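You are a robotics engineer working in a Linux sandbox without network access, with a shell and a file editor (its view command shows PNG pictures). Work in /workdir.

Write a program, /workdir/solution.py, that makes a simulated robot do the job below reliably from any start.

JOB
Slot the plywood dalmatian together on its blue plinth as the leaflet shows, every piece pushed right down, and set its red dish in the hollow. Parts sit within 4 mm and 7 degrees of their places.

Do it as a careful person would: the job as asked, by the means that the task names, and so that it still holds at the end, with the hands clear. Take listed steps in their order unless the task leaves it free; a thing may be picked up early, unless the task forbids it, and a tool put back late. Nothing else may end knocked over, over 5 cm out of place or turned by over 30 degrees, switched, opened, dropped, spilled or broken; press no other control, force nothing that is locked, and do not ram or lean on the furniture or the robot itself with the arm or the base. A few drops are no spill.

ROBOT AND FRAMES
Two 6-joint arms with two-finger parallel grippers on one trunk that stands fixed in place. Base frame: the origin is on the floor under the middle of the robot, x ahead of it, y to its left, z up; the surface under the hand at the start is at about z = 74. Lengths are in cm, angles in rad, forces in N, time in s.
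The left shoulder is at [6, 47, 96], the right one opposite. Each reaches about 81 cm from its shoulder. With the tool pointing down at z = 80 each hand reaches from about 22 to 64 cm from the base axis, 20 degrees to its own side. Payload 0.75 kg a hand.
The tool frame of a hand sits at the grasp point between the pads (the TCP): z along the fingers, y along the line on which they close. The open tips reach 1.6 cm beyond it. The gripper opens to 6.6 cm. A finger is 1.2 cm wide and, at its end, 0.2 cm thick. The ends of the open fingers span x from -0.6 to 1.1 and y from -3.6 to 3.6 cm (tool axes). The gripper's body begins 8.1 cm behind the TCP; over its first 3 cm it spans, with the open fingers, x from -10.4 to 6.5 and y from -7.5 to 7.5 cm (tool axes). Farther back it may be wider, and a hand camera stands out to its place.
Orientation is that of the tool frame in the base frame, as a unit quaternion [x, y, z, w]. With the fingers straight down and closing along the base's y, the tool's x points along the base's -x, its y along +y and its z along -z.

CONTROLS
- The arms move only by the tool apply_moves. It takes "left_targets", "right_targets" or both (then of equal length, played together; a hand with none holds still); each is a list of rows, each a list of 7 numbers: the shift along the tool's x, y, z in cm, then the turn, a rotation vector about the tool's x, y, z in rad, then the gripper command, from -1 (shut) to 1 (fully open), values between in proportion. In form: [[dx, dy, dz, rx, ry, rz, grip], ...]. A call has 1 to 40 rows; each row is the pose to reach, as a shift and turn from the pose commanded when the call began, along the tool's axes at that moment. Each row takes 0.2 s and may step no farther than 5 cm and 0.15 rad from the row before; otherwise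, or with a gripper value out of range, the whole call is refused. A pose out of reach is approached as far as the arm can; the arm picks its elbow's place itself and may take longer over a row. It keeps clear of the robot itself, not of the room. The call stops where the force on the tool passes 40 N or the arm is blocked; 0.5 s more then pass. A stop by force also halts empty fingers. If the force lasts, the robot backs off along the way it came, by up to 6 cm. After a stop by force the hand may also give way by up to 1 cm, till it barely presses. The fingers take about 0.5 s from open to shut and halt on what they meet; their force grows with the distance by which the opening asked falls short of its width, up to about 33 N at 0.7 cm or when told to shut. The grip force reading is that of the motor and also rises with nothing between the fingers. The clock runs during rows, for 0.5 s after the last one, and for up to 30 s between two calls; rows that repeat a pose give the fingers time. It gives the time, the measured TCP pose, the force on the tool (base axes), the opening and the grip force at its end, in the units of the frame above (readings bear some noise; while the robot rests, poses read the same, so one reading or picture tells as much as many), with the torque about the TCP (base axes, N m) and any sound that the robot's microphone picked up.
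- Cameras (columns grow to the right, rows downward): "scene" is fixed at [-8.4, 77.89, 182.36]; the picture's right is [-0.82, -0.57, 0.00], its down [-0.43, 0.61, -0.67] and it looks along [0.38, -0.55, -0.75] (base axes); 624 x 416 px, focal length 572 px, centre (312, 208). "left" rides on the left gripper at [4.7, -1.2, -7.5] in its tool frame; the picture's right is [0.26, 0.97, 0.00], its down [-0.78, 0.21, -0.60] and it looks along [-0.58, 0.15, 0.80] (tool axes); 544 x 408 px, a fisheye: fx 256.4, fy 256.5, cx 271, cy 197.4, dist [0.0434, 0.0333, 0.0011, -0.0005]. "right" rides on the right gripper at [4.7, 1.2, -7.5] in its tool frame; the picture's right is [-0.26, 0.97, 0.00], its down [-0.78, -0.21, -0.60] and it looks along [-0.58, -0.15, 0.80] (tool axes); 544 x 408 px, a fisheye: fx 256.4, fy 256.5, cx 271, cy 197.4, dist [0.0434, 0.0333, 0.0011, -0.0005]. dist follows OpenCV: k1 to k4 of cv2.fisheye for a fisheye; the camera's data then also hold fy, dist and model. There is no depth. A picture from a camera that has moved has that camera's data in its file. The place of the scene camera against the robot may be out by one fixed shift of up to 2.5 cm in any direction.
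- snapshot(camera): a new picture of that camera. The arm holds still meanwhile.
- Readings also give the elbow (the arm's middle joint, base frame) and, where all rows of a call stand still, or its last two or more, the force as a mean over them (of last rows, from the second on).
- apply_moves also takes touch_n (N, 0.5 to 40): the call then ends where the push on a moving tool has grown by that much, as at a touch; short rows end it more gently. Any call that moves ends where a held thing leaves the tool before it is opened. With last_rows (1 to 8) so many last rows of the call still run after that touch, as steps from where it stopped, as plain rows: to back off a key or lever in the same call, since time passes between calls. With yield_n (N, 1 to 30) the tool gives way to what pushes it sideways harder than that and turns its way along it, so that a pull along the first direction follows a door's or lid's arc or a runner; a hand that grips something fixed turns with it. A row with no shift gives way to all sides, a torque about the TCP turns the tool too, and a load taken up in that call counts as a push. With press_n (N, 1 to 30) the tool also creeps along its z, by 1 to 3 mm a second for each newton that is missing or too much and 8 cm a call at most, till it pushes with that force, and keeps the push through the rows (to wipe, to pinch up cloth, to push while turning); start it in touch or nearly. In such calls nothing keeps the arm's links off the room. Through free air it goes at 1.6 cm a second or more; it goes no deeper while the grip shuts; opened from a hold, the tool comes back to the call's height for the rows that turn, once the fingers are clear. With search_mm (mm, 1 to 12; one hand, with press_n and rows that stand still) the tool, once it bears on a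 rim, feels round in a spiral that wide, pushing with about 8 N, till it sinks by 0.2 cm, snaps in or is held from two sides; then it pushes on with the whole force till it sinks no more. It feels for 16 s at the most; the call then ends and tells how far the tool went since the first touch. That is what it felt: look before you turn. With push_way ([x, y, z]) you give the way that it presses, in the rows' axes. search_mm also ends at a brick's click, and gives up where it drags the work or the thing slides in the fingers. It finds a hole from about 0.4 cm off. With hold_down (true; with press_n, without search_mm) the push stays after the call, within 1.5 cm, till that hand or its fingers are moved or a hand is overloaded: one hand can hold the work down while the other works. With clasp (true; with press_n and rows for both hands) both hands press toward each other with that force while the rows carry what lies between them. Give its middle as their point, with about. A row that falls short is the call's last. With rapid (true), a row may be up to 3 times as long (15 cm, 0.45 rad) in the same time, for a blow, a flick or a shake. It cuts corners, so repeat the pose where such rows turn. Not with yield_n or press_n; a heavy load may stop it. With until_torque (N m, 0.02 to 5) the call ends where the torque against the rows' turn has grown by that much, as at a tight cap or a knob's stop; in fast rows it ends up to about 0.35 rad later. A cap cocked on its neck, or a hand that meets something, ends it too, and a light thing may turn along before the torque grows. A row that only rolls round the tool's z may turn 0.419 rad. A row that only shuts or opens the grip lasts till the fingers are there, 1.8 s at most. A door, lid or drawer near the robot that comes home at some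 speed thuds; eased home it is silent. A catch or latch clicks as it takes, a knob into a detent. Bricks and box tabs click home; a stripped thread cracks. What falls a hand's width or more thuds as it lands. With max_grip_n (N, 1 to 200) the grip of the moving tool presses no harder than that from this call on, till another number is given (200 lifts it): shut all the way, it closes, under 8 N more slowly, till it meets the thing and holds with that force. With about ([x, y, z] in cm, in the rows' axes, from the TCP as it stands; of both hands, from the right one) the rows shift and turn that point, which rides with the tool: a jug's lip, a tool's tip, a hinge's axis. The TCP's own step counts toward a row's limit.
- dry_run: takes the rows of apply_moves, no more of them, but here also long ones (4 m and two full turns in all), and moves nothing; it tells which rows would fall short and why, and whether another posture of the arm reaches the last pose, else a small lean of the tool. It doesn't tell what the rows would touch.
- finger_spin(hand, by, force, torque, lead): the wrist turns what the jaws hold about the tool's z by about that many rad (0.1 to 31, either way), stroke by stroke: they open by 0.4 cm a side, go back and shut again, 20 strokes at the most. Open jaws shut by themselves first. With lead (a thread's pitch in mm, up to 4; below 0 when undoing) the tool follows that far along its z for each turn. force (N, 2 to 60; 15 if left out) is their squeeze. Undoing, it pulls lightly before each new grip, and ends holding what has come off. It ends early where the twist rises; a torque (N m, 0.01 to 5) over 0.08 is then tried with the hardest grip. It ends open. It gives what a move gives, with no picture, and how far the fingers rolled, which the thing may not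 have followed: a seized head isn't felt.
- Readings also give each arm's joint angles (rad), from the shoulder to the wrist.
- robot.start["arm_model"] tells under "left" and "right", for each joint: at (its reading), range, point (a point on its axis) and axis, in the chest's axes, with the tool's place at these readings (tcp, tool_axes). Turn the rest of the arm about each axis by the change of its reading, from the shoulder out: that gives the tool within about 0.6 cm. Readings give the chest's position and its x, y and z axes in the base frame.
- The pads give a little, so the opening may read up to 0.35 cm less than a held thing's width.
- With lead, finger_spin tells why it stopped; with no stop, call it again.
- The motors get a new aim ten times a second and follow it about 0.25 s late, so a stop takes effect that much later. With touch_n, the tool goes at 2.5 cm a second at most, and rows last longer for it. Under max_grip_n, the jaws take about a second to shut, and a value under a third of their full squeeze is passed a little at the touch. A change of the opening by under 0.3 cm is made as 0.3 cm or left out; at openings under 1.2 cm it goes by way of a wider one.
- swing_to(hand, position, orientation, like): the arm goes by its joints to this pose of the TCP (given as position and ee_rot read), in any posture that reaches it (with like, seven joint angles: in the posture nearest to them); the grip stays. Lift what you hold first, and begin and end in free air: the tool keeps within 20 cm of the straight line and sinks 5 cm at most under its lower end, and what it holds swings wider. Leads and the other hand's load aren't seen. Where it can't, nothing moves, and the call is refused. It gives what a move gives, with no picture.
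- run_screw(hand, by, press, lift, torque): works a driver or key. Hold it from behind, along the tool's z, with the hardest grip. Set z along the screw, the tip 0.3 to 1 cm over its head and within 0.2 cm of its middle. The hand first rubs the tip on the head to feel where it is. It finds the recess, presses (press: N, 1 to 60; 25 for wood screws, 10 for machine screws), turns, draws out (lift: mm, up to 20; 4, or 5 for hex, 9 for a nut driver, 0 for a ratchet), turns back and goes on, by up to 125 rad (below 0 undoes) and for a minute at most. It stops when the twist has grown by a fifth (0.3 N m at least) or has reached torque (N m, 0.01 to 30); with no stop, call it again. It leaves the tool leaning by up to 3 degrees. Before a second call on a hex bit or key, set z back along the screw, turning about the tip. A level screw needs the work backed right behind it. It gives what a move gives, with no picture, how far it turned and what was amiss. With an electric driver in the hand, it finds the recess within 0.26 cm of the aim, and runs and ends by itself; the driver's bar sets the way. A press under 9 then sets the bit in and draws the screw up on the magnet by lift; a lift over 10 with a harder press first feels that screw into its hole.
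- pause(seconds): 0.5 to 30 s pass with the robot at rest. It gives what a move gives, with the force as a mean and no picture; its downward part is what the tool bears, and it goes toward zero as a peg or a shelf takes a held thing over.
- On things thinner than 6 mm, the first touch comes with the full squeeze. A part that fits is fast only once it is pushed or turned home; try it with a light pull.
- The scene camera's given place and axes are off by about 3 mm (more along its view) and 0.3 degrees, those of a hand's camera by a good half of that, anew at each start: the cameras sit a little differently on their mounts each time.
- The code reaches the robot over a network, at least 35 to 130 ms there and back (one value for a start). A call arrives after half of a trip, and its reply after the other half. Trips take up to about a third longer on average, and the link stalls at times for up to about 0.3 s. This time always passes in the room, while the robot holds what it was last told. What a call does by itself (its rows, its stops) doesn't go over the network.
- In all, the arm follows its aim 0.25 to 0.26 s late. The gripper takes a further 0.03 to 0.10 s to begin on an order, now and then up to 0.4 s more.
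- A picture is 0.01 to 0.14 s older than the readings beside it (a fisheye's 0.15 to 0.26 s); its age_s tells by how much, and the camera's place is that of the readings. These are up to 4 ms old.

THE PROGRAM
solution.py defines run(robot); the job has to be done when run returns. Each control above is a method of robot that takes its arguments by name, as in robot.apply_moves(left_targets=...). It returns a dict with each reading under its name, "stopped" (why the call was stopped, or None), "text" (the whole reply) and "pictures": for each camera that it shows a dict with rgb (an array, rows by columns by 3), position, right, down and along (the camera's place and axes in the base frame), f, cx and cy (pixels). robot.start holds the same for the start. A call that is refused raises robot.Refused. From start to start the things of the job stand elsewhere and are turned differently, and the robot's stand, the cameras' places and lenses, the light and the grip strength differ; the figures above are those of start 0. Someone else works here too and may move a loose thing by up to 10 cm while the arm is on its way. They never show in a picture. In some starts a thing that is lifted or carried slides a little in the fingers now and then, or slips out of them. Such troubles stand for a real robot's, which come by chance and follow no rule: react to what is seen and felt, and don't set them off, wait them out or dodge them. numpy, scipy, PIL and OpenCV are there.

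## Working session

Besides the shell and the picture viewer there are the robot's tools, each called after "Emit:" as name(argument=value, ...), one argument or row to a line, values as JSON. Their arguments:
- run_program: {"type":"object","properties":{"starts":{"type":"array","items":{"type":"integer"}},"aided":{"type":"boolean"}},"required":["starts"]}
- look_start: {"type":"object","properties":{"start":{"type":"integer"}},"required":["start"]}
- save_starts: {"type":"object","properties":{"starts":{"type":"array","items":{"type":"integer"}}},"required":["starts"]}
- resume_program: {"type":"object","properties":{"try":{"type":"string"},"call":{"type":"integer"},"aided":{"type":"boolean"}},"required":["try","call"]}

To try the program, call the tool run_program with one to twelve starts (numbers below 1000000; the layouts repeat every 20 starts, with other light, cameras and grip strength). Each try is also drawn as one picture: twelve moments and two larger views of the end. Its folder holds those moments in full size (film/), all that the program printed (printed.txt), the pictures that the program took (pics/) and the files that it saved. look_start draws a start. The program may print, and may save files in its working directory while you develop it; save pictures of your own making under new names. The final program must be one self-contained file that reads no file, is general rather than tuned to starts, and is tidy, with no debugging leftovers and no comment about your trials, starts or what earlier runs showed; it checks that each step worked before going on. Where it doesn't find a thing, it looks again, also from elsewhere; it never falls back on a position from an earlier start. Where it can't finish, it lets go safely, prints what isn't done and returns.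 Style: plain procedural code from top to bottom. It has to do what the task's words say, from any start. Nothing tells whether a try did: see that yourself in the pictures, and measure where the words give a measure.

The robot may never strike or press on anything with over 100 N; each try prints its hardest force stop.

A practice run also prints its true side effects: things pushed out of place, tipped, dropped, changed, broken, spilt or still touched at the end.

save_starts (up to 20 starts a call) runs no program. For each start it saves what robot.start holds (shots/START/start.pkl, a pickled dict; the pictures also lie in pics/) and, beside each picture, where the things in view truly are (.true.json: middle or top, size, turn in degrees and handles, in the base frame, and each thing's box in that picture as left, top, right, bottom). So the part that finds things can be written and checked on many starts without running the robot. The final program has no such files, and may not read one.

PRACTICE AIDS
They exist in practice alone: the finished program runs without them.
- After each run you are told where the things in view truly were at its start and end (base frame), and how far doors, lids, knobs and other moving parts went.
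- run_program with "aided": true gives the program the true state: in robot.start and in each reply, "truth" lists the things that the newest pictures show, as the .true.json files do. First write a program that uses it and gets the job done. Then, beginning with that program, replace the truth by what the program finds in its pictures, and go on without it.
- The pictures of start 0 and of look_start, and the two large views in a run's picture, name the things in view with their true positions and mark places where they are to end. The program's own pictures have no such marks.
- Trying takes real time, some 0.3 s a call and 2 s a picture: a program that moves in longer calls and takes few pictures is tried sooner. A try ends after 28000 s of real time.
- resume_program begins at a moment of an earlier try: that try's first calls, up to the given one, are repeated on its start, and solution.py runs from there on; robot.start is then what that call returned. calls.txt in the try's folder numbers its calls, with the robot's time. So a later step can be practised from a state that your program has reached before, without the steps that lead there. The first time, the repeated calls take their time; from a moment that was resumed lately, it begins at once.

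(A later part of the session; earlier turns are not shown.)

```bash
cd /workdir/dev; cat p0_head.py p3_parts.py p4_motion.py
```

```text
import cv2
import numpy as np
from scipy import ndimage, sparse
from scipy.spatial.transform import Rotation as Rot

TABLE_Z = 74.0
EDGE_NOISE = 1.2
BLOOM = 0.45
HANDS = ('left', 'right')
ARMS, WORLD, PIECES, PLAN = {}, {}, {}, {}



# ---------------------------------------------------------------- the kit

def pairs(text):
    return [tuple(float(x) for x in pair.split(',')) for pair in text.split()]


def mirrored(text):
    """A symmetric outline from its right half."""
    half = pairs(text)
    return half + [(-u, v) for u, v in reversed(half) if u > 0]


def slot(u, mouth, floor):
    """A chamfered slot in an outline that runs anticlockwise."""
    s = np.sign(floor - mouth)
    return [(u - 0.36 * s, mouth), (u - 0.215 * s, mouth + 0.28 * s), (u - 0.215 * s, floor),
            (u + 0.215 * s, floor), (u + 0.215 * s, mouth + 0.28 * s), (u + 0.36 * s, mouth)]


def spots(text, colour='spot'):
    """Ellipses, each given by its middle, its two radii and the angle of the first."""
    return [(circle(0, 0, 1) * (a, b) @ turn('z', angle)[:2, :2].T + (u, v), colour)
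            for u, v, a, b, angle in pairs(text)]


def plywood(outline, face='white', marks=()):
    return make_shape(outline, 0.4, face, 'cut', marks)


def dish_shape():
    """A round slab with the rim drawn on it, over a slightly wider foot."""
    top = make_shape(circle(0, 0, 2.15, 32), 2.4, 'dish rim', 'dish', [(circle(0, 0, 1.85, 32), 'dish')], faces=1)
    foot = make_shape(circle(0, 0, 2.28, 32), 0.8, 'dish', 'dish', faces=1)
    return dict(top, feet=[(foot, -0.8)], points=np.r_[top['points'], foot['points'] - (0, 0, 1.6)],
                ways=np.r_[top['ways'], foot['ways']])


SHAPES = {
    'front legs': plywood(mirrored(
        '.95,6.75 1.12,6.65 1.2,6.45 1.2,2.25 .96,1.97 .9,1.83 .9,1.15 1.25,1.15 1.25,.31 1.45,0 2.44,0 2.65,.31 '
        '2.65,1.15 3,1.15 3,1.75 2.86,2.04 2.6,2.28 2.6,7.5 2.7,8 2.7,9.62 2.64,10 2.37,10.5 1.96,10.81 1.41,10.95 '
        '.36,10.95 .215,10.67 .215,9.15'),
        marks=spots('1.9,3.57,.28,.34,166 -1.89,5.15,.33,.39,12 1.69,7.75,.33,.39,122 -1.5,9.13,.42,.49,105')),
    'hind legs': plywood(mirrored(
        '.41,6.75 .61,6.56 .77,5.94 1.06,5.38 1.34,5.09 1.7,4.78 1.7,2.3 1.4,2.01 1.3,1.85 1.3,1.15 1.7,1.15 1.7,.31 '
        '1.9,0 2.9,0 3.1,.31 3.1,1.15 3.5,1.15 3.5,1.74 3.42,1.97 3.28,2.11 2.9,2.3 2.9,5.63 3.06,6.07 3.22,6.73 '
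        '3.29,7.57 3.23,8.38 3.02,9.14 2.71,9.73 2.21,10.19 2.09,10.47 1.95,10.66 1.66,10.87 1.31,10.95 .36,10.95 '
        '.215,10.67 .215,9.15'),
        marks=spots('-2.29,3.75,.29,.34,101 2,6.75,.42,.49,9 -2,8.13,.5,.59,170 1.4,9.54,.33,.39,51')),
    'backbone': plywood(
        pairs('-11,6.4 -10.62,2.37 -9.45,0') + slot(-6, 0, 2) + slot(7.2, 0, 2) + pairs('10.8,0 10.98,2.85 10.78,3')
        + slot(9.4, 3, 1.6) + pairs('7.87,3 7.6,3.9 7.4,4')
        + [p for u in (5, 2.8, 0.6, -1.6, -3.8) for p in slot(u, 4, 2)] + pairs('-5.8,4 -6.54,6.2 -6.7,6.4')
        + slot(-8.4, 6.4, 5),
        marks=spots('-.54,1,.41,.49,63 3.86,1,.41,.49,175 8.35,1.22,.33,.38,129 -4.92,1.2,.41,.49,131 '
                    '-9.21,2,.5,.59,42 1.66,2.6,.33,.39,29 -2.73,2.8,.33,.39,99 6.06,2.82,.33,.39,138 '
                    '-7.42,4.4,.41,.49,97')),
    'large rib': plywood(mirrored(
        '.215,3 .215,.28 .36,0 1.19,0 1.63,.07 2.05,.24 2.35,.46 2.69,.9 2.86,1.35 2.9,1.66 2.9,4.2 2.86,4.63 '
        '2.68,5.14 2.4,5.49 2.05,5.77 1.61,5.95 1.21,6'),
        marks=spots('-1.49,1.61,.33,.39,106 1.8,2.41,.5,.59,144 -.2,4,.25,.29,45 -1.7,4.2,.55,.64,58 1.2,5,.38,.44,7')),
    'small rib': plywood(mirrored(
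        '.215,1.8 .215,.28 .36,0 1.2,.02 1.56,.15 1.74,.29 1.99,.62 2.1,1 2.1,3.3 2.04,3.68 1.81,4.06 1.46,4.31 '
        '1.15,4.4'),
        marks=spots('-1.2,1.41,.37,.44,175 1.09,3.01,.46,.54,164 -.8,3.6,.25,.29,89')),
    'collar': plywood(mirrored(
        '.215,1.2 .215,.28 .36,0 1.2,0 1.78,.17 2,.4 2.17,.72 2.3,1.2 2.3,3.93 2.15,4.49 1.98,4.75 1.71,4.96 1.3,5.1 '
        '.36,5.1 .215,4.82 .215,3.9'), 'red', spots('1.4,2.58,.3,.3,0 -1.4,2.58,.3,.3,0', 'stud')),
    'rump': plywood(mirrored(
        '.215,1.8 .215,.28 .36,0 1.72,0 2.19,.16 2.46,.42 2.59,.74 2.59,2.47 2.47,2.94 1.56,5.08 1.34,5.33 1.07,5.46 '
        '.73,5.5 .36,5.5 .215,5.22 .215,4.4'),
        marks=spots('1.59,1.02,.29,.34,99 -1.4,2.01,.5,.59,128 1.19,3.21,.33,.39,6')),
    'tail': plywood(
        pairs('-1.55,.15 -1.43,0') + slot(-0.47, 0, 1.25)
        + pairs('.95,0 1.09,.1 1.09,2 1.33,2.73 1.48,3.27 1.55,3.98 1.54,4.44 1.39,5.19 1.17,5.69 .77,6.38 .45,6.6 '
                '.24,6.59 .06,6.48 .02,6.27 .33,5.73 .52,5.25 .59,4.68 .5,3.98 .39,3.6 .15,3.1 -.31,2.5 -.63,2.2 '
                '-.93,2.01 -1.49,1.96 -1.55,1.78'),
        marks=spots('.63,3,.34,.4,73 1.04,4.58,.26,.3,166 .45,6.15,.42,.42,0')),
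    'head': plywood(
        pairs('-3.83,4.43 -3.9,4.06 -3.89,3.27 -3.77,2.92 -3.51,2.66 -3.28,2.56 -2.9,2.53 -.95,2.53 -.62,2.32 -.49,2 '
              '-.49,0') + slot(1.92, 0, 1.4)
        + pairs('3.52,0 3.52,3.11 3.59,3.41 3.79,3.77 3.9,4.48 3.78,5.11 3.42,5.74 2.88,6.21 2.18,6.52')
        + slot(1.53, 6.58, 5) + pairs('.5,6.51 -.2,6.2 -.66,5.83 -1.12,5.14 -1.31,4.94 -1.51,4.85')
        + slot(-2.27, 4.84, 4.34) + pairs('-3.21,4.84 -3.46,4.78 -3.69,4.62'),
        marks=spots('1.01,1.64,.42,.5,20 -.88,3.34,.21,.25,120 2.92,3.63,.42,.5,97 -3.6,4.26,.45,.5,153 .03,5.03,.32,.32,0')),
    'bone': plywood(mirrored(
        '.215,1.4 .215,1 .36,.75 1.6,.75 1.65,.3 1.9,.06 2.25,0 2.6,.1 2.9,.4 3,.78 2.9,1.15 2.7,1.45 2.9,1.75 3,2.12 '
        '2.9,2.5 2.6,2.8 2.25,2.9 1.9,2.84 1.65,2.6 1.6,2.15'), 'tan'),
    'ears': plywood(mirrored(
        '.215,1.95 .215,1.07 .36,.8 1.26,.8 1.4,.67 1.68,.26 2,.02 2.6,0 2.79,.11 3,.43 3.13,.87 3.19,1.43 3.13,2.11 '
        '2.98,2.77 2.65,3.49 2.35,3.85 2.06,4.06 1.7,4.1 1.43,4.04 1.14,4.1'), 'black'),
    'dish': dish_shape(),
    'plinth': make_shape(
        rectangle(0, 0, 30, 13), 2.8, 'blue', 'blue side',
        [(rectangle(u, side * v, 0.68, 1.68), 'blue slot') for u, v in ((-6.4, 1.95), (6.8, 2.4)) for side in (1, -1)]
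        + [(circle(-11.17, -3.29, 2.35, 32), 'hollow')], 0.3),
    'rack': make_shape(rectangle(0, 0, 24, 21), 2.4, 'wood', 'wood side', step=0.3)}

UPRIGHT = turn('x', 90)

# Each rack's pieces, with their places (u, v) on it.
RACKS = {
    'left rack': {'hind legs': (-7.2, 8.25), 'front legs': (1.0, 8.25), 'rump': (8.2, 8.25),
                  'large rib a': (-7.15, 0.75), 'small rib a': (0.85, 0.75), 'large rib b': (8.1, 0.75),
                  'ears': (-7.2, -6.75), 'large rib c': (1.05, -6.75), 'small rib b': (8.2, -6.75)},
    'right rack': {'backbone': (0.0, 8.25), 'head': (-6.2, 0.75), 'tail': (2.2, 0.75), 'collar': (8.45, 0.75),
                   'bone': (-6.25, -6.75), 'dish': (5.0, -5.8)}}


def kind_of(name):
    return name[:-2] if 'rib' in name else name.split()[-1] if 'rack' in name else name


def racked(rack, name):
    """A piece's pose on its rack."""
    u, v = RACKS[rack][name]
    return pose((u, v, 1.2)) if name == 'dish' else pose((u, v, 0), UPRIGHT)


# The leaflet's steps. For each piece: its place (u, z) on the plinth and the pieces that it slots into.
STEPS = {
    'dish': (-11.17, 2.0, ()),
    'front legs': (-6.4, 0.25, ()),
    'hind legs': (6.8, 0.25, ()),
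    'backbone': (-0.4, 7.4, ('front legs', 'hind legs')),
    'large rib a': (-4.2, 6.4, ('backbone',)),
    'large rib b': (-2.0, 6.4, ('backbone',)),
    'large rib c': (0.2, 6.4, ('backbone',)),
    'small rib a': (2.4, 7.6, ('backbone',)),
    'small rib b': (4.6, 7.6, ('backbone',)),
    'collar': (-8.8, 11.2, ('backbone',)),
    'rump': (9.0, 7.2, ('backbone',)),
    'tail': (9.47, 10.35, ('rump',)),
    'head': (-10.72, 13.7, ('collar',)),
    'bone': (-12.99, 16.64, ('head',)),
    'ears': (-9.19, 16.75, ('head',))}

# For each kind of piece: the points (u, v) that have to meet their slots, and the heights above its place at
# which it can catch on a rim: first where the two slots' mouths meet, then where a mouth meets a slot's floor.
JOINTS = {
    'dish': ([(2, 0), (0, 2), (-2, 0), (0, -2)], [0.6]), 'front legs': ([(-1.95, 0), (1.95, 0)], [1.15]),
    'hind legs': ([(-2.4, 0), (2.4, 0)], [1.15]), 'backbone': ([(-6, 2), (7.2, 2)], [3.8, 2.0]),
    'large rib': ([(0, 3)], [5.0, 3.0, 2.0]), 'small rib': ([(0, 1.8)], [3.8, 2.0]),
    'collar': ([(0, 1.2)], [2.6, 1.4]), 'rump': ([(0, 1.8)], [3.2, 1.8]), 'tail': ([(-0.47, 1.25)], [2.35, 1.25]),
    'head': ([(1.92, 1.4)], [2.6, 1.4]), 'bone': ([(0, 1.4)], [1.15, 0.65]), 'ears': ([(0, 1.95)], [2.73, 1.58])}
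LENGTHWISE = ('backbone', 'tail', 'head')
HOLLOW_V = -3.29

# Where the fingertips go on each kind of piece: (u, v, the way along u that the wrist leans).
GRIPS = {
    'front legs': [(0.3, 7.8, 1)], 'hind legs': [(0.3, 7.8, 1)], 'large rib': [(1.45, 4.05, 1)],
    'small rib': [(1.35, 2.6, 1)], 'collar': [(1.1, 2.7, 1)], 'rump': [(1.0, 3.1, 1)], 'ears': [(1.5, 2.1, 1)],
    'bone': [(2.0, 1.75, 1)], 'head': [(1.5, 3.7, -1), (2.1, 3.7, 1)], 'tail': [(1.2, 3.3, -1), (0.5, 3.3, 1)],
    'backbone': [(0.2, 1.9, -1), (-2.0, 1.9, -1), (-6.9, 4.0, -1), (-1.2, 1.9, 1), (3.2, 1.9, 1), (5.5, 1.9, 1)]}

# The head's slots for the bone and the ears, and the grips that stay free once those are in.
HEAD_SLOTS = np.array([(-2.27, 4.34, 0), (1.53, 5.0, 0)])
LATE_GRIPS = {'head': [(2.9, 4.4, 1), (0.2, 4.2, -1)]}
FINGERTIP = np.array([0.45, 0.0, 1.65])


def seated(name, way=1):
    """A piece's pose on the plinth; a piece that stands across the dog may face either way."""
    u, z = STEPS[name][:2]
    if name == 'dish':
        return pose((u, HOLLOW_V, z), turn('z', way))
    return pose((u, 0, z), UPRIGHT if name in LENGTHWISE else turn('z', 90 * way) @ UPRIGHT)


def joint_points(name):
    return np.array([(u, v, 0) for u, v in JOINTS[kind_of(name)][0]])


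def joint_frame(name):
    return pose(joint_points(name).mean(0))


def hand_for(name):
    return 'left' if name in RACKS['left rack'] else 'right'


# ---------------------------------------------------------------- moving the soft arms

FULL_OPENING = 6.6
FRICTION_LAG = np.array([5, 12, 5, 3, 3, 5]) * 1e-3
LEAST_MOVE = np.array([1.5, 2, 2, 3, 3, 3]) * 1e-3
JOINT_NOISE = np.array([2, 2.5, 5, 3, 4, 3]) * 1e-3
STIFFNESS = np.array([63, 200, 200, 40, 70, 20]) * 100


def note_readings(reply):
    for hand in HANDS:
        arm = ARMS[hand]
        arm['read'] = pose(reply[hand + '_position'], Rot.from_quat(reply[hand + '_ee_rot']).as_matrix())
        arm['q'] = joints_for(hand, arm['read'])
        arm['opening'], arm['force'] = reply[hand + '_gripper_width'], reply[hand + '_force']


def start_arms(start):
    """Each joint rests off its command by a sag, and by a lag against the way it moved: 'trail' learns both."""
    for hand in HANDS:
        ARMS[hand] = {'grip': FULL_OPENING, 'trail': np.c_[np.zeros(6), FRICTION_LAG], 'residue': np.eye(4),
                      'trail doubt': np.tile(np.diag([8e-3, 2e-3]) ** 2, (6, 1, 1)), 'way': np.zeros(6),
                      'midplane': 0.0}
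    note_readings(start)
    for arm in ARMS.values():
        arm['command'] = arm['q'].copy()


def learn_trail(arm, moved, travel):
    arm['trail doubt'] += np.diag([1.2e-2, 2e-3]) ** 2 * min(travel, 0.5) + np.diag([8e-4, 2e-4]) ** 2
    for j in np.nonzero(moved)[0]:
        h, P = np.array([1, -arm['way'][j]]), arm['trail doubt'][j]
        gain = P @ h / (h @ P @ h + JOINT_NOISE[j] ** 2)
        arm['trail'][j] += gain * (arm['q'][j] - arm['command'][j] - h @ arm['trail'][j])
        P -= np.outer(gain, h @ P)
    arm['trail'][:, 1] = np.clip(arm['trail'][:, 1], 0.6 * FRICTION_LAG, 1.7 * FRICTION_LAG)


def forget_command(arm):
    """After a move that the robot ended in its own way, the command lies somewhere near the readings."""
    arm['command'], arm['trail'][:, 0] = arm['q'].copy(), 0
    arm['trail doubt'][:, 0, 0] += 12e-3 ** 2


def send(robot, hand, commands, **options):
    """Plays these joint commands, split into rows that are short enough. Tells whether they ran to their end."""
    arm = ARMS[hand]
    rows = [arm['command']]
    for q in commands:
        d = gap(chain(hand, rows[-1])[0], chain(hand, q)[0])
        n = int(max(np.linalg.norm(d[:3]) / 4, np.linalg.norm(d[3:]) / 0.12)) + 1
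        rows += list(np.linspace(rows[-1], q, n + 1)[1:])
    grip = float(np.clip(2 * arm['grip'] / FULL_OPENING - 1, -1, 1))
    for first in range(1, len(rows), 40):
        base = chain(hand, arm['command'])[0]
        targets = [gap(base, chain(hand, q)[0]).tolist() + [grip] for q in rows[first:first + 40]]
        reply = robot.apply_moves(**{hand + '_targets': targets}, **options)
        note_readings(reply)
        arm['command'] = rows[first:first + 40][-1]
        if reply['stopped'] or 'as far as' in reply['text']:
            forget_command(arm)
            return False
    return True


def follow(robot, hand, path, free=True, **options):
    """Moves the joints through these readings, leading each joint by its sag and lag."""
    arm = ARMS[hand]
    sag, lag = arm['trail'].T
    begin = last = arm['q']
    commands, slid = [arm['command']], np.zeros(6)
    for q in path:
        moves = np.abs(q - last) > LEAST_MOVE
        way = np.where(moves, np.sign(q - last), arm['way'])
        lead = np.where(moves, way * lag - sag, commands[-1] - last)
        if (way != arm['way']).any():
            commands.append(np.where(way != arm['way'], last + lead, commands[-1]))
        slid = np.where(way == arm['way'], slid, 0) + moves * np.abs(q - last)
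        last, arm['way'] = np.where(moves, q, last), way
        commands.append(np.where(moves, q + lead, commands[-1]))
    arrived = send(robot, hand, commands[1:] + commands[-1:], **options)
    if arrived and free:
        slid = np.minimum(slid, np.abs(arm['q'] - begin) + 0.02 * (len(path) > 1))
        learn_trail(arm, slid > 3e-3, np.abs(arm['q'] - begin)[:3].sum())
    return arrived


def shove(robot, hand, path):
    """Moves the joints through these readings against a load, adding what level force the fingertips need."""
    arm, force = ARMS[hand], np.zeros(2)
    sag, lag = arm['trail'].T
    for q in path + path[-1:] * 2:
        T, points, axes = chain(hand, q)
        lever = np.cross(axes, apply(T, FINGERTIP) - points)[:, :2]
        give = lever / STIFFNESS[:, None]
        arm['way'] = np.where(np.abs(q - arm['q']) > LEAST_MOVE, np.sign(q - arm['q']), arm['way'])
        command = q + arm['way'] * lag - sag + give @ force
        if not send(robot, hand, list(np.linspace(arm['command'], command, 4)[1:]) + [command]):
            return
        miss = apply(T, FINGERTIP) - apply(arm['read'], FINGERTIP)
        force += 0.8 * np.linalg.solve(lever.T @ give + 0.06 * np.eye(2), miss[:2])
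        DEBUG('   shove', miss, force, FORCE(hand))
        stuck = max(np.linalg.norm(force), np.linalg.norm(arm['force'])) > 24 or abs(miss[2]) > 1.1
        if stuck or (q is path[-1] and np.linalg.norm(miss[:2]) < 0.3):
            return


def set_grip(robot, hand, opening, **options):
    ARMS[hand]['grip'] = opening
    send(robot, hand, [ARMS[hand]['command']], **options)
```

```bash
cd /workdir/dev; cat p6_plan.py t4.py tlog.py off.py
```

```text
# ---------------------------------------------------------------- reach and room

JOINT_RANGE = np.array([(-3, 3), (-1.7, 1.7), (0, 2.8), (-2.8, 2.8), (0.25, 2.1), (-2.9, 2.9)])
HAND_BOXES = [((2.8, -3.5, -11), (7.0, 3.5, -6.8)), ((-10.4, -7.5, -11.1), (6.5, 7.5, -8.1)),
              ((-5, -5, -25), (5, 5, -11))]
FINGER_BOXES = [((-0.25, -0.55, 0.9), (1.05, 0.55, 1.7)), ((-0.7, -1, -0.3), (1.35, 1, 0.9)),
                ((-1.3, -1.55, -1.7), (1.7, 1.55, -0.3)), ((-1.8, -2.1, -3.2), (2.1, 2.1, -1.7)),
                ((-2.8, -3.6, -8.1), (2.8, 3.6, -3.2))]
FOREARM_RADIUS = 4.5
OUT_OF_REACH = 300
CORNERS = np.array([(x, y, z) for x in (0, 1) for y in (0, 1) for z in (0, 1)])


def raised(T, cm):
    return pose((0, 0, cm)) @ T


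def spare_reach(hand, T):
    """How much farther the arm could stretch at this pose, or these poses; negative if a joint can't do it."""
    q = joints_to(hand, T)
    spare = spare_room(hand, T @ inv(nudge(WORLD['x'][BLOCK[hand]][6:])))
    return np.where(((q > JOINT_RANGE[:, 0]) & (q < JOINT_RANGE[:, 1])).all(-1), spare, np.minimum(spare, 0) - 5)


def outer_points(kind):
    shape = SHAPES[kind]
    if kind in ('plinth', 'rack'):
        u, v = np.meshgrid(*np.linspace(shape['low'], shape['high'], 16).T[:2])
        return np.c_[u.ravel(), v.ravel(), np.full(u.size, shape['high'][2])]
    line = along_outline(shape['outline'], 0.8)[0]
    return np.c_[line, np.full(len(line), 1.2 if kind == 'dish' else 0)]


OUTER_POINTS = {kind: outer_points(kind) for kind in SHAPES}


def cloud_of(placed):
    """Points on these (name, pose) pairs."""
    return np.concatenate([apply(T, OUTER_POINTS[kind_of(name)]) for name, T in placed] + [[(0, 0, -999)]])


def cloud_now():
    return cloud_of([(name, pose_of(name)) for name in things()])


def finger_boxes(opening):
    return [(np.add(low, (0, -opening / 2, 0)), np.add(high, (0, opening / 2, 0))) for low, high in FINGER_BOXES]


def distance(T, boxes, cloud):
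    """The least distance from these boxes, given in the frame T, to the points."""
    low, high = np.array(boxes, float).transpose(1, 0, 2)
    points = apply(inv(T), cloud)[:, None]
    beyond = np.maximum(low - points, points - high)
    return (np.linalg.norm(np.maximum(beyond, 0), axis=2) + np.minimum(beyond.max(2), 0)).min()


def off_leaflet(points):
    return 0.9 * (WORLD['back'] - points[..., 0]) + 0.43 * (points[..., 2] - TABLE_Z)


def room(T, boxes, cloud):
    """The least distance from these boxes, given in the frame T, to the points, the table and the leaflet."""
    corners = apply(T, np.concatenate([low + CORNERS * np.subtract(high, low) for low, high in boxes]))
    return min(distance(T, boxes, cloud), corners[:, 2].min() - TABLE_Z, off_leaflet(corners).min())


def arm_room(hand, T, cloud, boxes=()):
    """The room round the forearm, the hand's body and these further boxes, were the tool at T."""
    elbow, wrist = chain(hand, joints_for(hand, T))[1][2:4]
    along = np.clip((cloud - elbow) @ (wrist - elbow) / FOREARM ** 2, 0, 1)
    forearm = np.linalg.norm(cloud - elbow - along[:, None] * (wrist - elbow), axis=1).min() - FOREARM_RADIUS
    return min(forearm, room(T, HAND_BOXES + list(boxes), cloud))


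def room_now(hand, T, cloud):
    """The room round the arm and what it holds, were the tool at T."""
    least = arm_room(hand, T, cloud, finger_boxes(max(ARMS[hand]['opening'], ARMS[hand]['grip'])))
    for name in pieces_on(hand):
        shape = SHAPES[kind_of(name)]
        least = min(least, room(T @ PIECES[name]['pose'], [(shape['low'], shape['high'])], cloud))
    return least


def shadowed(cloud):
    """The points and others straight below them: what a hand that comes from above has to keep clear of."""
    return np.concatenate([cloud - (0, 0, depth) for depth in np.arange(0, 22, 2)])


def within_reach(hand, T):
    """The pose, drawn level toward the shoulder as far as the arm needs."""
    T = T.copy()
    for _ in range(60):
        if spare_stretch(hand, T) > 0.7:
            break
        T[:2, 3] -= 0.5 * unit(wrist_of(hand, T)[:2])
    return T


def leaned_in(hand, T):
    """The pose, leaned about the fingertips toward the shoulder by the few degrees that the arm may need."""
    tip = pose(apply(T, FINGERTIP))
    for _ in range(6):
        if min(spare_reach(hand, T), spare_reach(hand, raised(T, 4))) > 0.8:
            break
        axis = np.cross(unit(wrist_of(hand, T) * (1, 1, 0)), (0, 0, 1))
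        T = tip @ nudge(np.r_[0, 0, 0, np.radians(axis)]) @ inv(tip) @ T
    return T


def clear_above(hand, T, cm):
    """The lowest pose, at least this far above T, that the arm reaches with room round the hand."""
    cloud = cloud_now()
    for height in cm + np.arange(12):
        above = within_reach(hand, raised(T, height))
        if arm_room(hand, above, cloud, finger_boxes(ARMS[hand]['grip'])) > -0.3:
            break
    return above


def straight(hand, A, B, step=2.0):
    """Joint readings along the straight line from one true pose of the tool to another."""
    d = gap(A, B)
    n = int(max(np.linalg.norm(d[:3]) / step, np.linalg.norm(d[3:]) / 0.1)) + 1
    return [joints_to(hand, A @ nudge(d * k / n)) for k in range(1, n + 1)]


def go(robot, hand, T, step=2.0, **options):
    return follow(robot, hand, straight(hand, tool_now(hand), T, step), **options)


def travel(robot, hand, goal):
    """Goes up, across and down to the goal, as low as keeps the hand and its load clear of things."""
    start, cloud = tool_now(hand), cloud_now()
    ends = [(T[:2, 3], room_now(hand, T, cloud)) for T in (start, goal)]
    best = (np.inf, None)
    for rise in (0, 2, 4, 7, 10, 14, 18):
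        A, B = (within_reach(hand, raised(T, max(start[2, 3], goal[2, 3]) + rise - T[2, 3])) for T in (start, goal))
        a, b = joints_to(hand, A), joints_to(hand, B)
        n = int(max(np.abs(b - a)[:3].max() / 0.06, np.abs(b - a).max() / 0.11)) + 1
        path = straight(hand, start, A) + list(np.linspace(a, b, n + 1)[1:]) + straight(hand, B, goal)
        path, lack = list(np.minimum(path, JOINT_RANGE[:, 1])), 0
        for q in path + list(np.add(path[1:], path[:-1]) / 2):
            T = true_tool(hand, q)
            wanted = min([2.5] + [there - 0.3 + 0.6 * np.linalg.norm(T[:2, 3] - at) for at, there in ends])
            lack += max(wanted - room_now(hand, T, cloud), 0) ** 2
        best = min(best, (lack + rise / 50, path), key=lambda item: item[0])
        if lack < 0.05:
            break
    if best[0] > 1: DEBUG('TIGHT', hand, best[0], [round(float(e[1]), 1) for e in ends], len(LOG))
    arrived = follow(robot, hand, best[1])
    if arrived and np.linalg.norm(gap(goal, tool_now(hand))[:3]) > 1.2:
        go(robot, hand, goal)
    return np.linalg.norm(gap(goal, tool_now(hand))[:3]) < 1.5


def approach(robot, hand, T, near):
    """Travels to a pose unless the tool is already near it."""
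    if np.linalg.norm(gap(T, tool_now(hand)) * (1, 1, 1, 8, 8, 8)) > near:
        travel(robot, hand, T)


def glide(robot, hand, T, points, hop=0.0, **options):
    """A short slow move that brings these points of the tool where they are with the tool at T.

    A slight turn is left as it is. With a hop the tool comes from that far above, so that its joints go on
    without turning back when it is lowered next.
    """
    now, pivot = tool_now(hand), pose(np.mean(points, 0))
    d = gap(now @ pivot, T @ pivot)
    allowed = 0.015 / np.ptp(points, axis=0).max(initial=2)
    d[3:] *= np.clip(1 - allowed / max(np.linalg.norm(d[3:]), 1e-9), 0, 1)
    T = now @ pivot @ nudge(d) @ inv(pivot)
    path = straight(hand, now, raised(T, hop), 0.6 if hop else 0.25)
    return follow(robot, hand, path + (straight(hand, raised(T, hop), T, 0.25) if hop else []), **options)


def settle(robot, hand, T, points, tolerance, tries=4, **options):
    """Corrects until these points of the tool are within the tolerance of where they are with the tool at T."""
    for attempt in range(tries):
        miss = apply(T, points) - apply(tool_now(hand), points)
        blocked = miss[:, 2].max() < -0.4 and ARMS[hand]['force'][2] > 12
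        if blocked or np.abs(miss * (1, 1, 0.4)).max() < tolerance * (1 + attempt / tries):
            return
        glide(robot, hand, T, points, **options)


# ---------------------------------------------------------------- choosing grips

def grips_for(name, table=GRIPS):
    """Poses of the tool in the piece's own axes, each with its tilt."""
    if name == 'dish':
        tools = [(leaning((0, 0, 0.35), bearing, tilt), tilt) for bearing in range(0, 360, 20) for tilt in (10, 20, 30)]
    else:
        grips = table[kind_of(name)]
        grips = grips if name in LENGTHWISE else grips + [(-u, v, -way) for u, v, way in grips]
        tools = [(pose(rotation=UPRIGHT.T) @ leaning((u, 0, v), 90 - 90 * way, tilt), tilt)
                 for u, v, way in grips for tilt in range(5, 55, 5)]
    return [(T @ pose(-FINGERTIP), tilt) for T, tilt in tools]


def set_later(name):
    """Points on the pieces that stand on the plinth and come after this one in the leaflet."""
    return cloud_of([(other, pose_of(other)) for other in list(STEPS)[list(STEPS).index(name) + 1:] if is_set(other)])


def lift_clear(name, grip):
    """How far above its grip the hand has to be for the fingertips to clear the piece and those set later beside it."""
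    top = 1.2 if name == 'dish' else SHAPES[kind_of(name)]['high'][1]
    tip = apply(grip, FINGERTIP)[2 if name == 'dish' else 1]
    later = set_later(name) - apply(pose_of(name) @ grip, FINGERTIP)
    return later[np.hypot(*later[:, :2].T) < 5, 2].max(initial=top - tip - 1.5) + 2.5


def ways_to_place(name):
    """The grips that suit both the rack and the dog so far, each with the piece's seat on the plinth."""
    hand, order = hand_for(name), list(STEPS)
    earlier = order[:order.index(name)]
    on_rack = cloud_of([(other, pose_of(other)) for other in things([hand + ' rack']) if other not in earlier + [name]])
    on_dog = cloud_of([(other, seated(other)) for other in earlier] + [('plinth', np.eye(4))])
    around = cloud_of([(other, pose_of(other)) for other in things() if other not in (name, PIECES[name]['on'])])
    boxes = HAND_BOXES + FINGER_BOXES[3:]
    ways = []
    for grip, tilt in grips_for(name):
        T = pose_of(name) @ grip
        reach = min(spare_reach(hand, T), spare_reach(hand, raised(T, lift_clear(name, grip))))
        free = min(room(T, boxes, on_rack), distance(T, HAND_BOXES, cloud_of([(name, pose_of(name))])))
        finger_room = distance(T, finger_boxes(FULL_OPENING), shadowed(around)) if name == 'dish' else np.inf
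        free = min(free, finger_room, 5 - 20 * abs(T[2, 1]))
        for way in range(0, 360, 20) if name == 'dish' else (1,) if name in LENGTHWISE else (1, -1):
            seat = seated(name, way)
            if free > 0.5 and reach > -1.5 and distance(seat @ grip, boxes, on_dog) > 0.5:
                ways.append({'grip': grip, 'seat': seat, 'tilt': tilt, 'reach': max(reach, 1 + reach / 3),
                             'room': finger_room})
    return ways


def regrip(name):
    """A grip on a set piece that the arm reaches clear of the pieces set after it, or None."""
    hand, later, best = hand_for(name), shadowed(set_later(name)), (-0.3, None)
    others = np.r_[later, cloud_of([(other, pose_of(other)) for other in things() if other != name])]
    for grip, tilt in [(PIECES[name]['grip'], 25)] + (grips_for(name, LATE_GRIPS) if name in LATE_GRIPS else []):
        T = pose_of(name) @ grip
        reach = spare_reach(hand, T)
        free = min(room(T, finger_boxes(clearing(name)), later), arm_room(hand, T, others), reach / 4, 0.6)
        if reach > 0:
            best = max(best, (free - abs(tilt - 25) / 100, grip), key=lambda item: item[0])
    return best[1]


def strain(name, way, plinth, spare=spare_reach):
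    """How hard a way of placing the piece is for the arm, with the plinth at this pose or these poses."""
    reach = way['reach']
    for height in (0, JOINTS[kind_of(name)][1][0] + 1.2):
        reach = np.minimum(reach, spare(hand_for(name), plinth @ raised(way['seat'] @ way['grip'], height)))
    return (12 * np.exp(-np.maximum(reach, 0) / 2) + (OUT_OF_REACH - 20 * np.minimum(reach, 0)) * (reach < 0.5)
            + abs(way['tilt'] - 25) / 10 + 0.4 * max(15 - way['tilt'], 0) + 0.1 * abs(way['grip'][0, 3]))


def best_way(name):
    """The grip and seat that the arm reaches with most ease and room, or None."""
    hand, plinth, best = hand_for(name), board_pose('plinth'), (OUT_OF_REACH, None)
    racks, dog = (cloud_of([(other, pose_of(other)) for other in things(boards) if other != name])
                  for boards in (RACKS, ['plinth']))
    for cost, way in sorted(((strain(name, way, plinth), way) for way in ways_to_place(name)), key=lambda item: item[0]):
        if cost > best[0]:
            break
        free = min(way['room'], arm_room(hand, plinth @ way['seat'] @ way['grip'], racks),
                   arm_room(hand, pose_of(name) @ way['grip'], shadowed(dog)))
        if free > 0.3:
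            best = min(best, (cost + 4 * max(2.5 - free, 0), way), key=lambda item: item[0])
    return best[1]

CURRENT=[None]
def STEP(name):
    if CURRENT[0]!=name:
        CURRENT[0]=name
        pickle.dump((ARMS,WORLD,PIECES),open(f'state_{len(LOG)-1}.pkl','wb'))
        DEBUG('#####',name,len(LOG)-1)
main=build


import pickle, time, traceback
np.set_printoptions(precision=2,suppress=True,linewidth=200)
LOG=[]; OUT=open('debug.txt','w'); LAST={}; FITS=[]
def DEBUG(*a):
    out=[]
    for x in a:
        if isinstance(x,dict) and 'picture' in x: out.append(f'#{len(LOG)-1}')
        elif isinstance(x,dict) and 'hits' in x:
            out.append(f"[{int(x['hits'].sum())}/{int(x['count'].sum())}]")
        elif isinstance(x,np.ndarray) and x.shape==(6,): out.append(str(x*[1,1,1,57.3,57.3,57.3]))
        elif isinstance(x,float): out.append(f'{x:.2f}')
        else: out.append(str(x))
    print(*out,file=OUT,flush=True)
_fit=fit
def fit(view,camera,sigma,bodies,wanted,loose=(),search=True):
    r=_fit(view,camera,sigma,bodies,wanted,loose,search)
    names={id(s):n for n,s in SHAPES.items()}
    FITS.append(dict(i=len(LOG)-1,hand=view.get('hand'),pivot=view['pivot'],mount=ARMS[view['hand']]['mount'],opening=ARMS[view['hand']]['opening'],camera=camera,sigma=sigma,bodies=[(names[id(s)],T) for s,T in bodies],wanted=list(wanted),loose=list(loose),search=search,pixel=r.get('pixel'),hit=r.get('hit'),hits=r['hits'],count=r['count'],out=r['camera']))
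    return r
def FORCE(h): return LAST[h+'_force']
def TRUTH(robot,name=None):
    r=robot.r.snapshot(camera='scene')
    return [(t['name'],t['centre'],t['yaw'],t['tilt']) for t in r.get('truth',[]) if name is None or t['name'].split()[-1] in name]
class Spy:
    def __init__(s,robot): s.r=robot; s.start=robot.start; s.Refused=robot.Refused; LOG.append(('start',dict(robot.start),{})); s.tag=''
    def __getattr__(s,name):
        f=getattr(s.r,name)
        def g(**kw):
            r=f(**kw); LOG.append(('snap '+s.tag if name=='snapshot' else name,dict(r),{h:ARMS[h]['command'].copy() for h in ARMS}))
            if name!='snapshot': LAST.update(r)
            if name=='apply_moves':
                odd=[l for l in r['text'].split('\n') if ': [' not in l and 'width' not in l and 'grasp_force' not in l and 'clock' not in l and 'stops so far' not in l]
                if odd: DEBUG('NOTE',len(LOG)-1,r['stopped'],odd)
            return r
        return g
def run(robot):
    try: main(Spy(robot))
    except Exception: DEBUG(traceback.format_exc())
    finally: pickle.dump(LOG,open('log.pkl','wb')); pickle.dump(FITS,open('fits.pkl','wb'))
import pickle,time,json,glob,sys
from PIL import Image
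for f in ('p0_head','p1_vision','p2_arm','p3_parts','p4_motion','p5_world','p6_plan','p7_push'):
    try: exec(open(f'/workdir/dev/{f}.py').read())
    except FileNotFoundError: pass
_s=open('/workdir/dev/lib.py').read(); exec(_s[_s.index('np.set_print'):_s.index("exec(open('/workdir/dev/p2")])
class Replay:
    def __init__(s,run):
        s.L=pickle.load(open(f'/workdir/runs/{run}/log.pkl','rb')); s.start=s.L[0][1]; s.i=0
    def next(s):
        while s.i+1<len(s.L):
            s.i+=1; t,r,c=s.L[s.i]
            if 'left_position' in r: note_readings(r)
            if t.startswith('snap'): return take_view(s,list(r['pictures'])[0])
    def snapshot(s,camera): return s.L[s.i][1]
```

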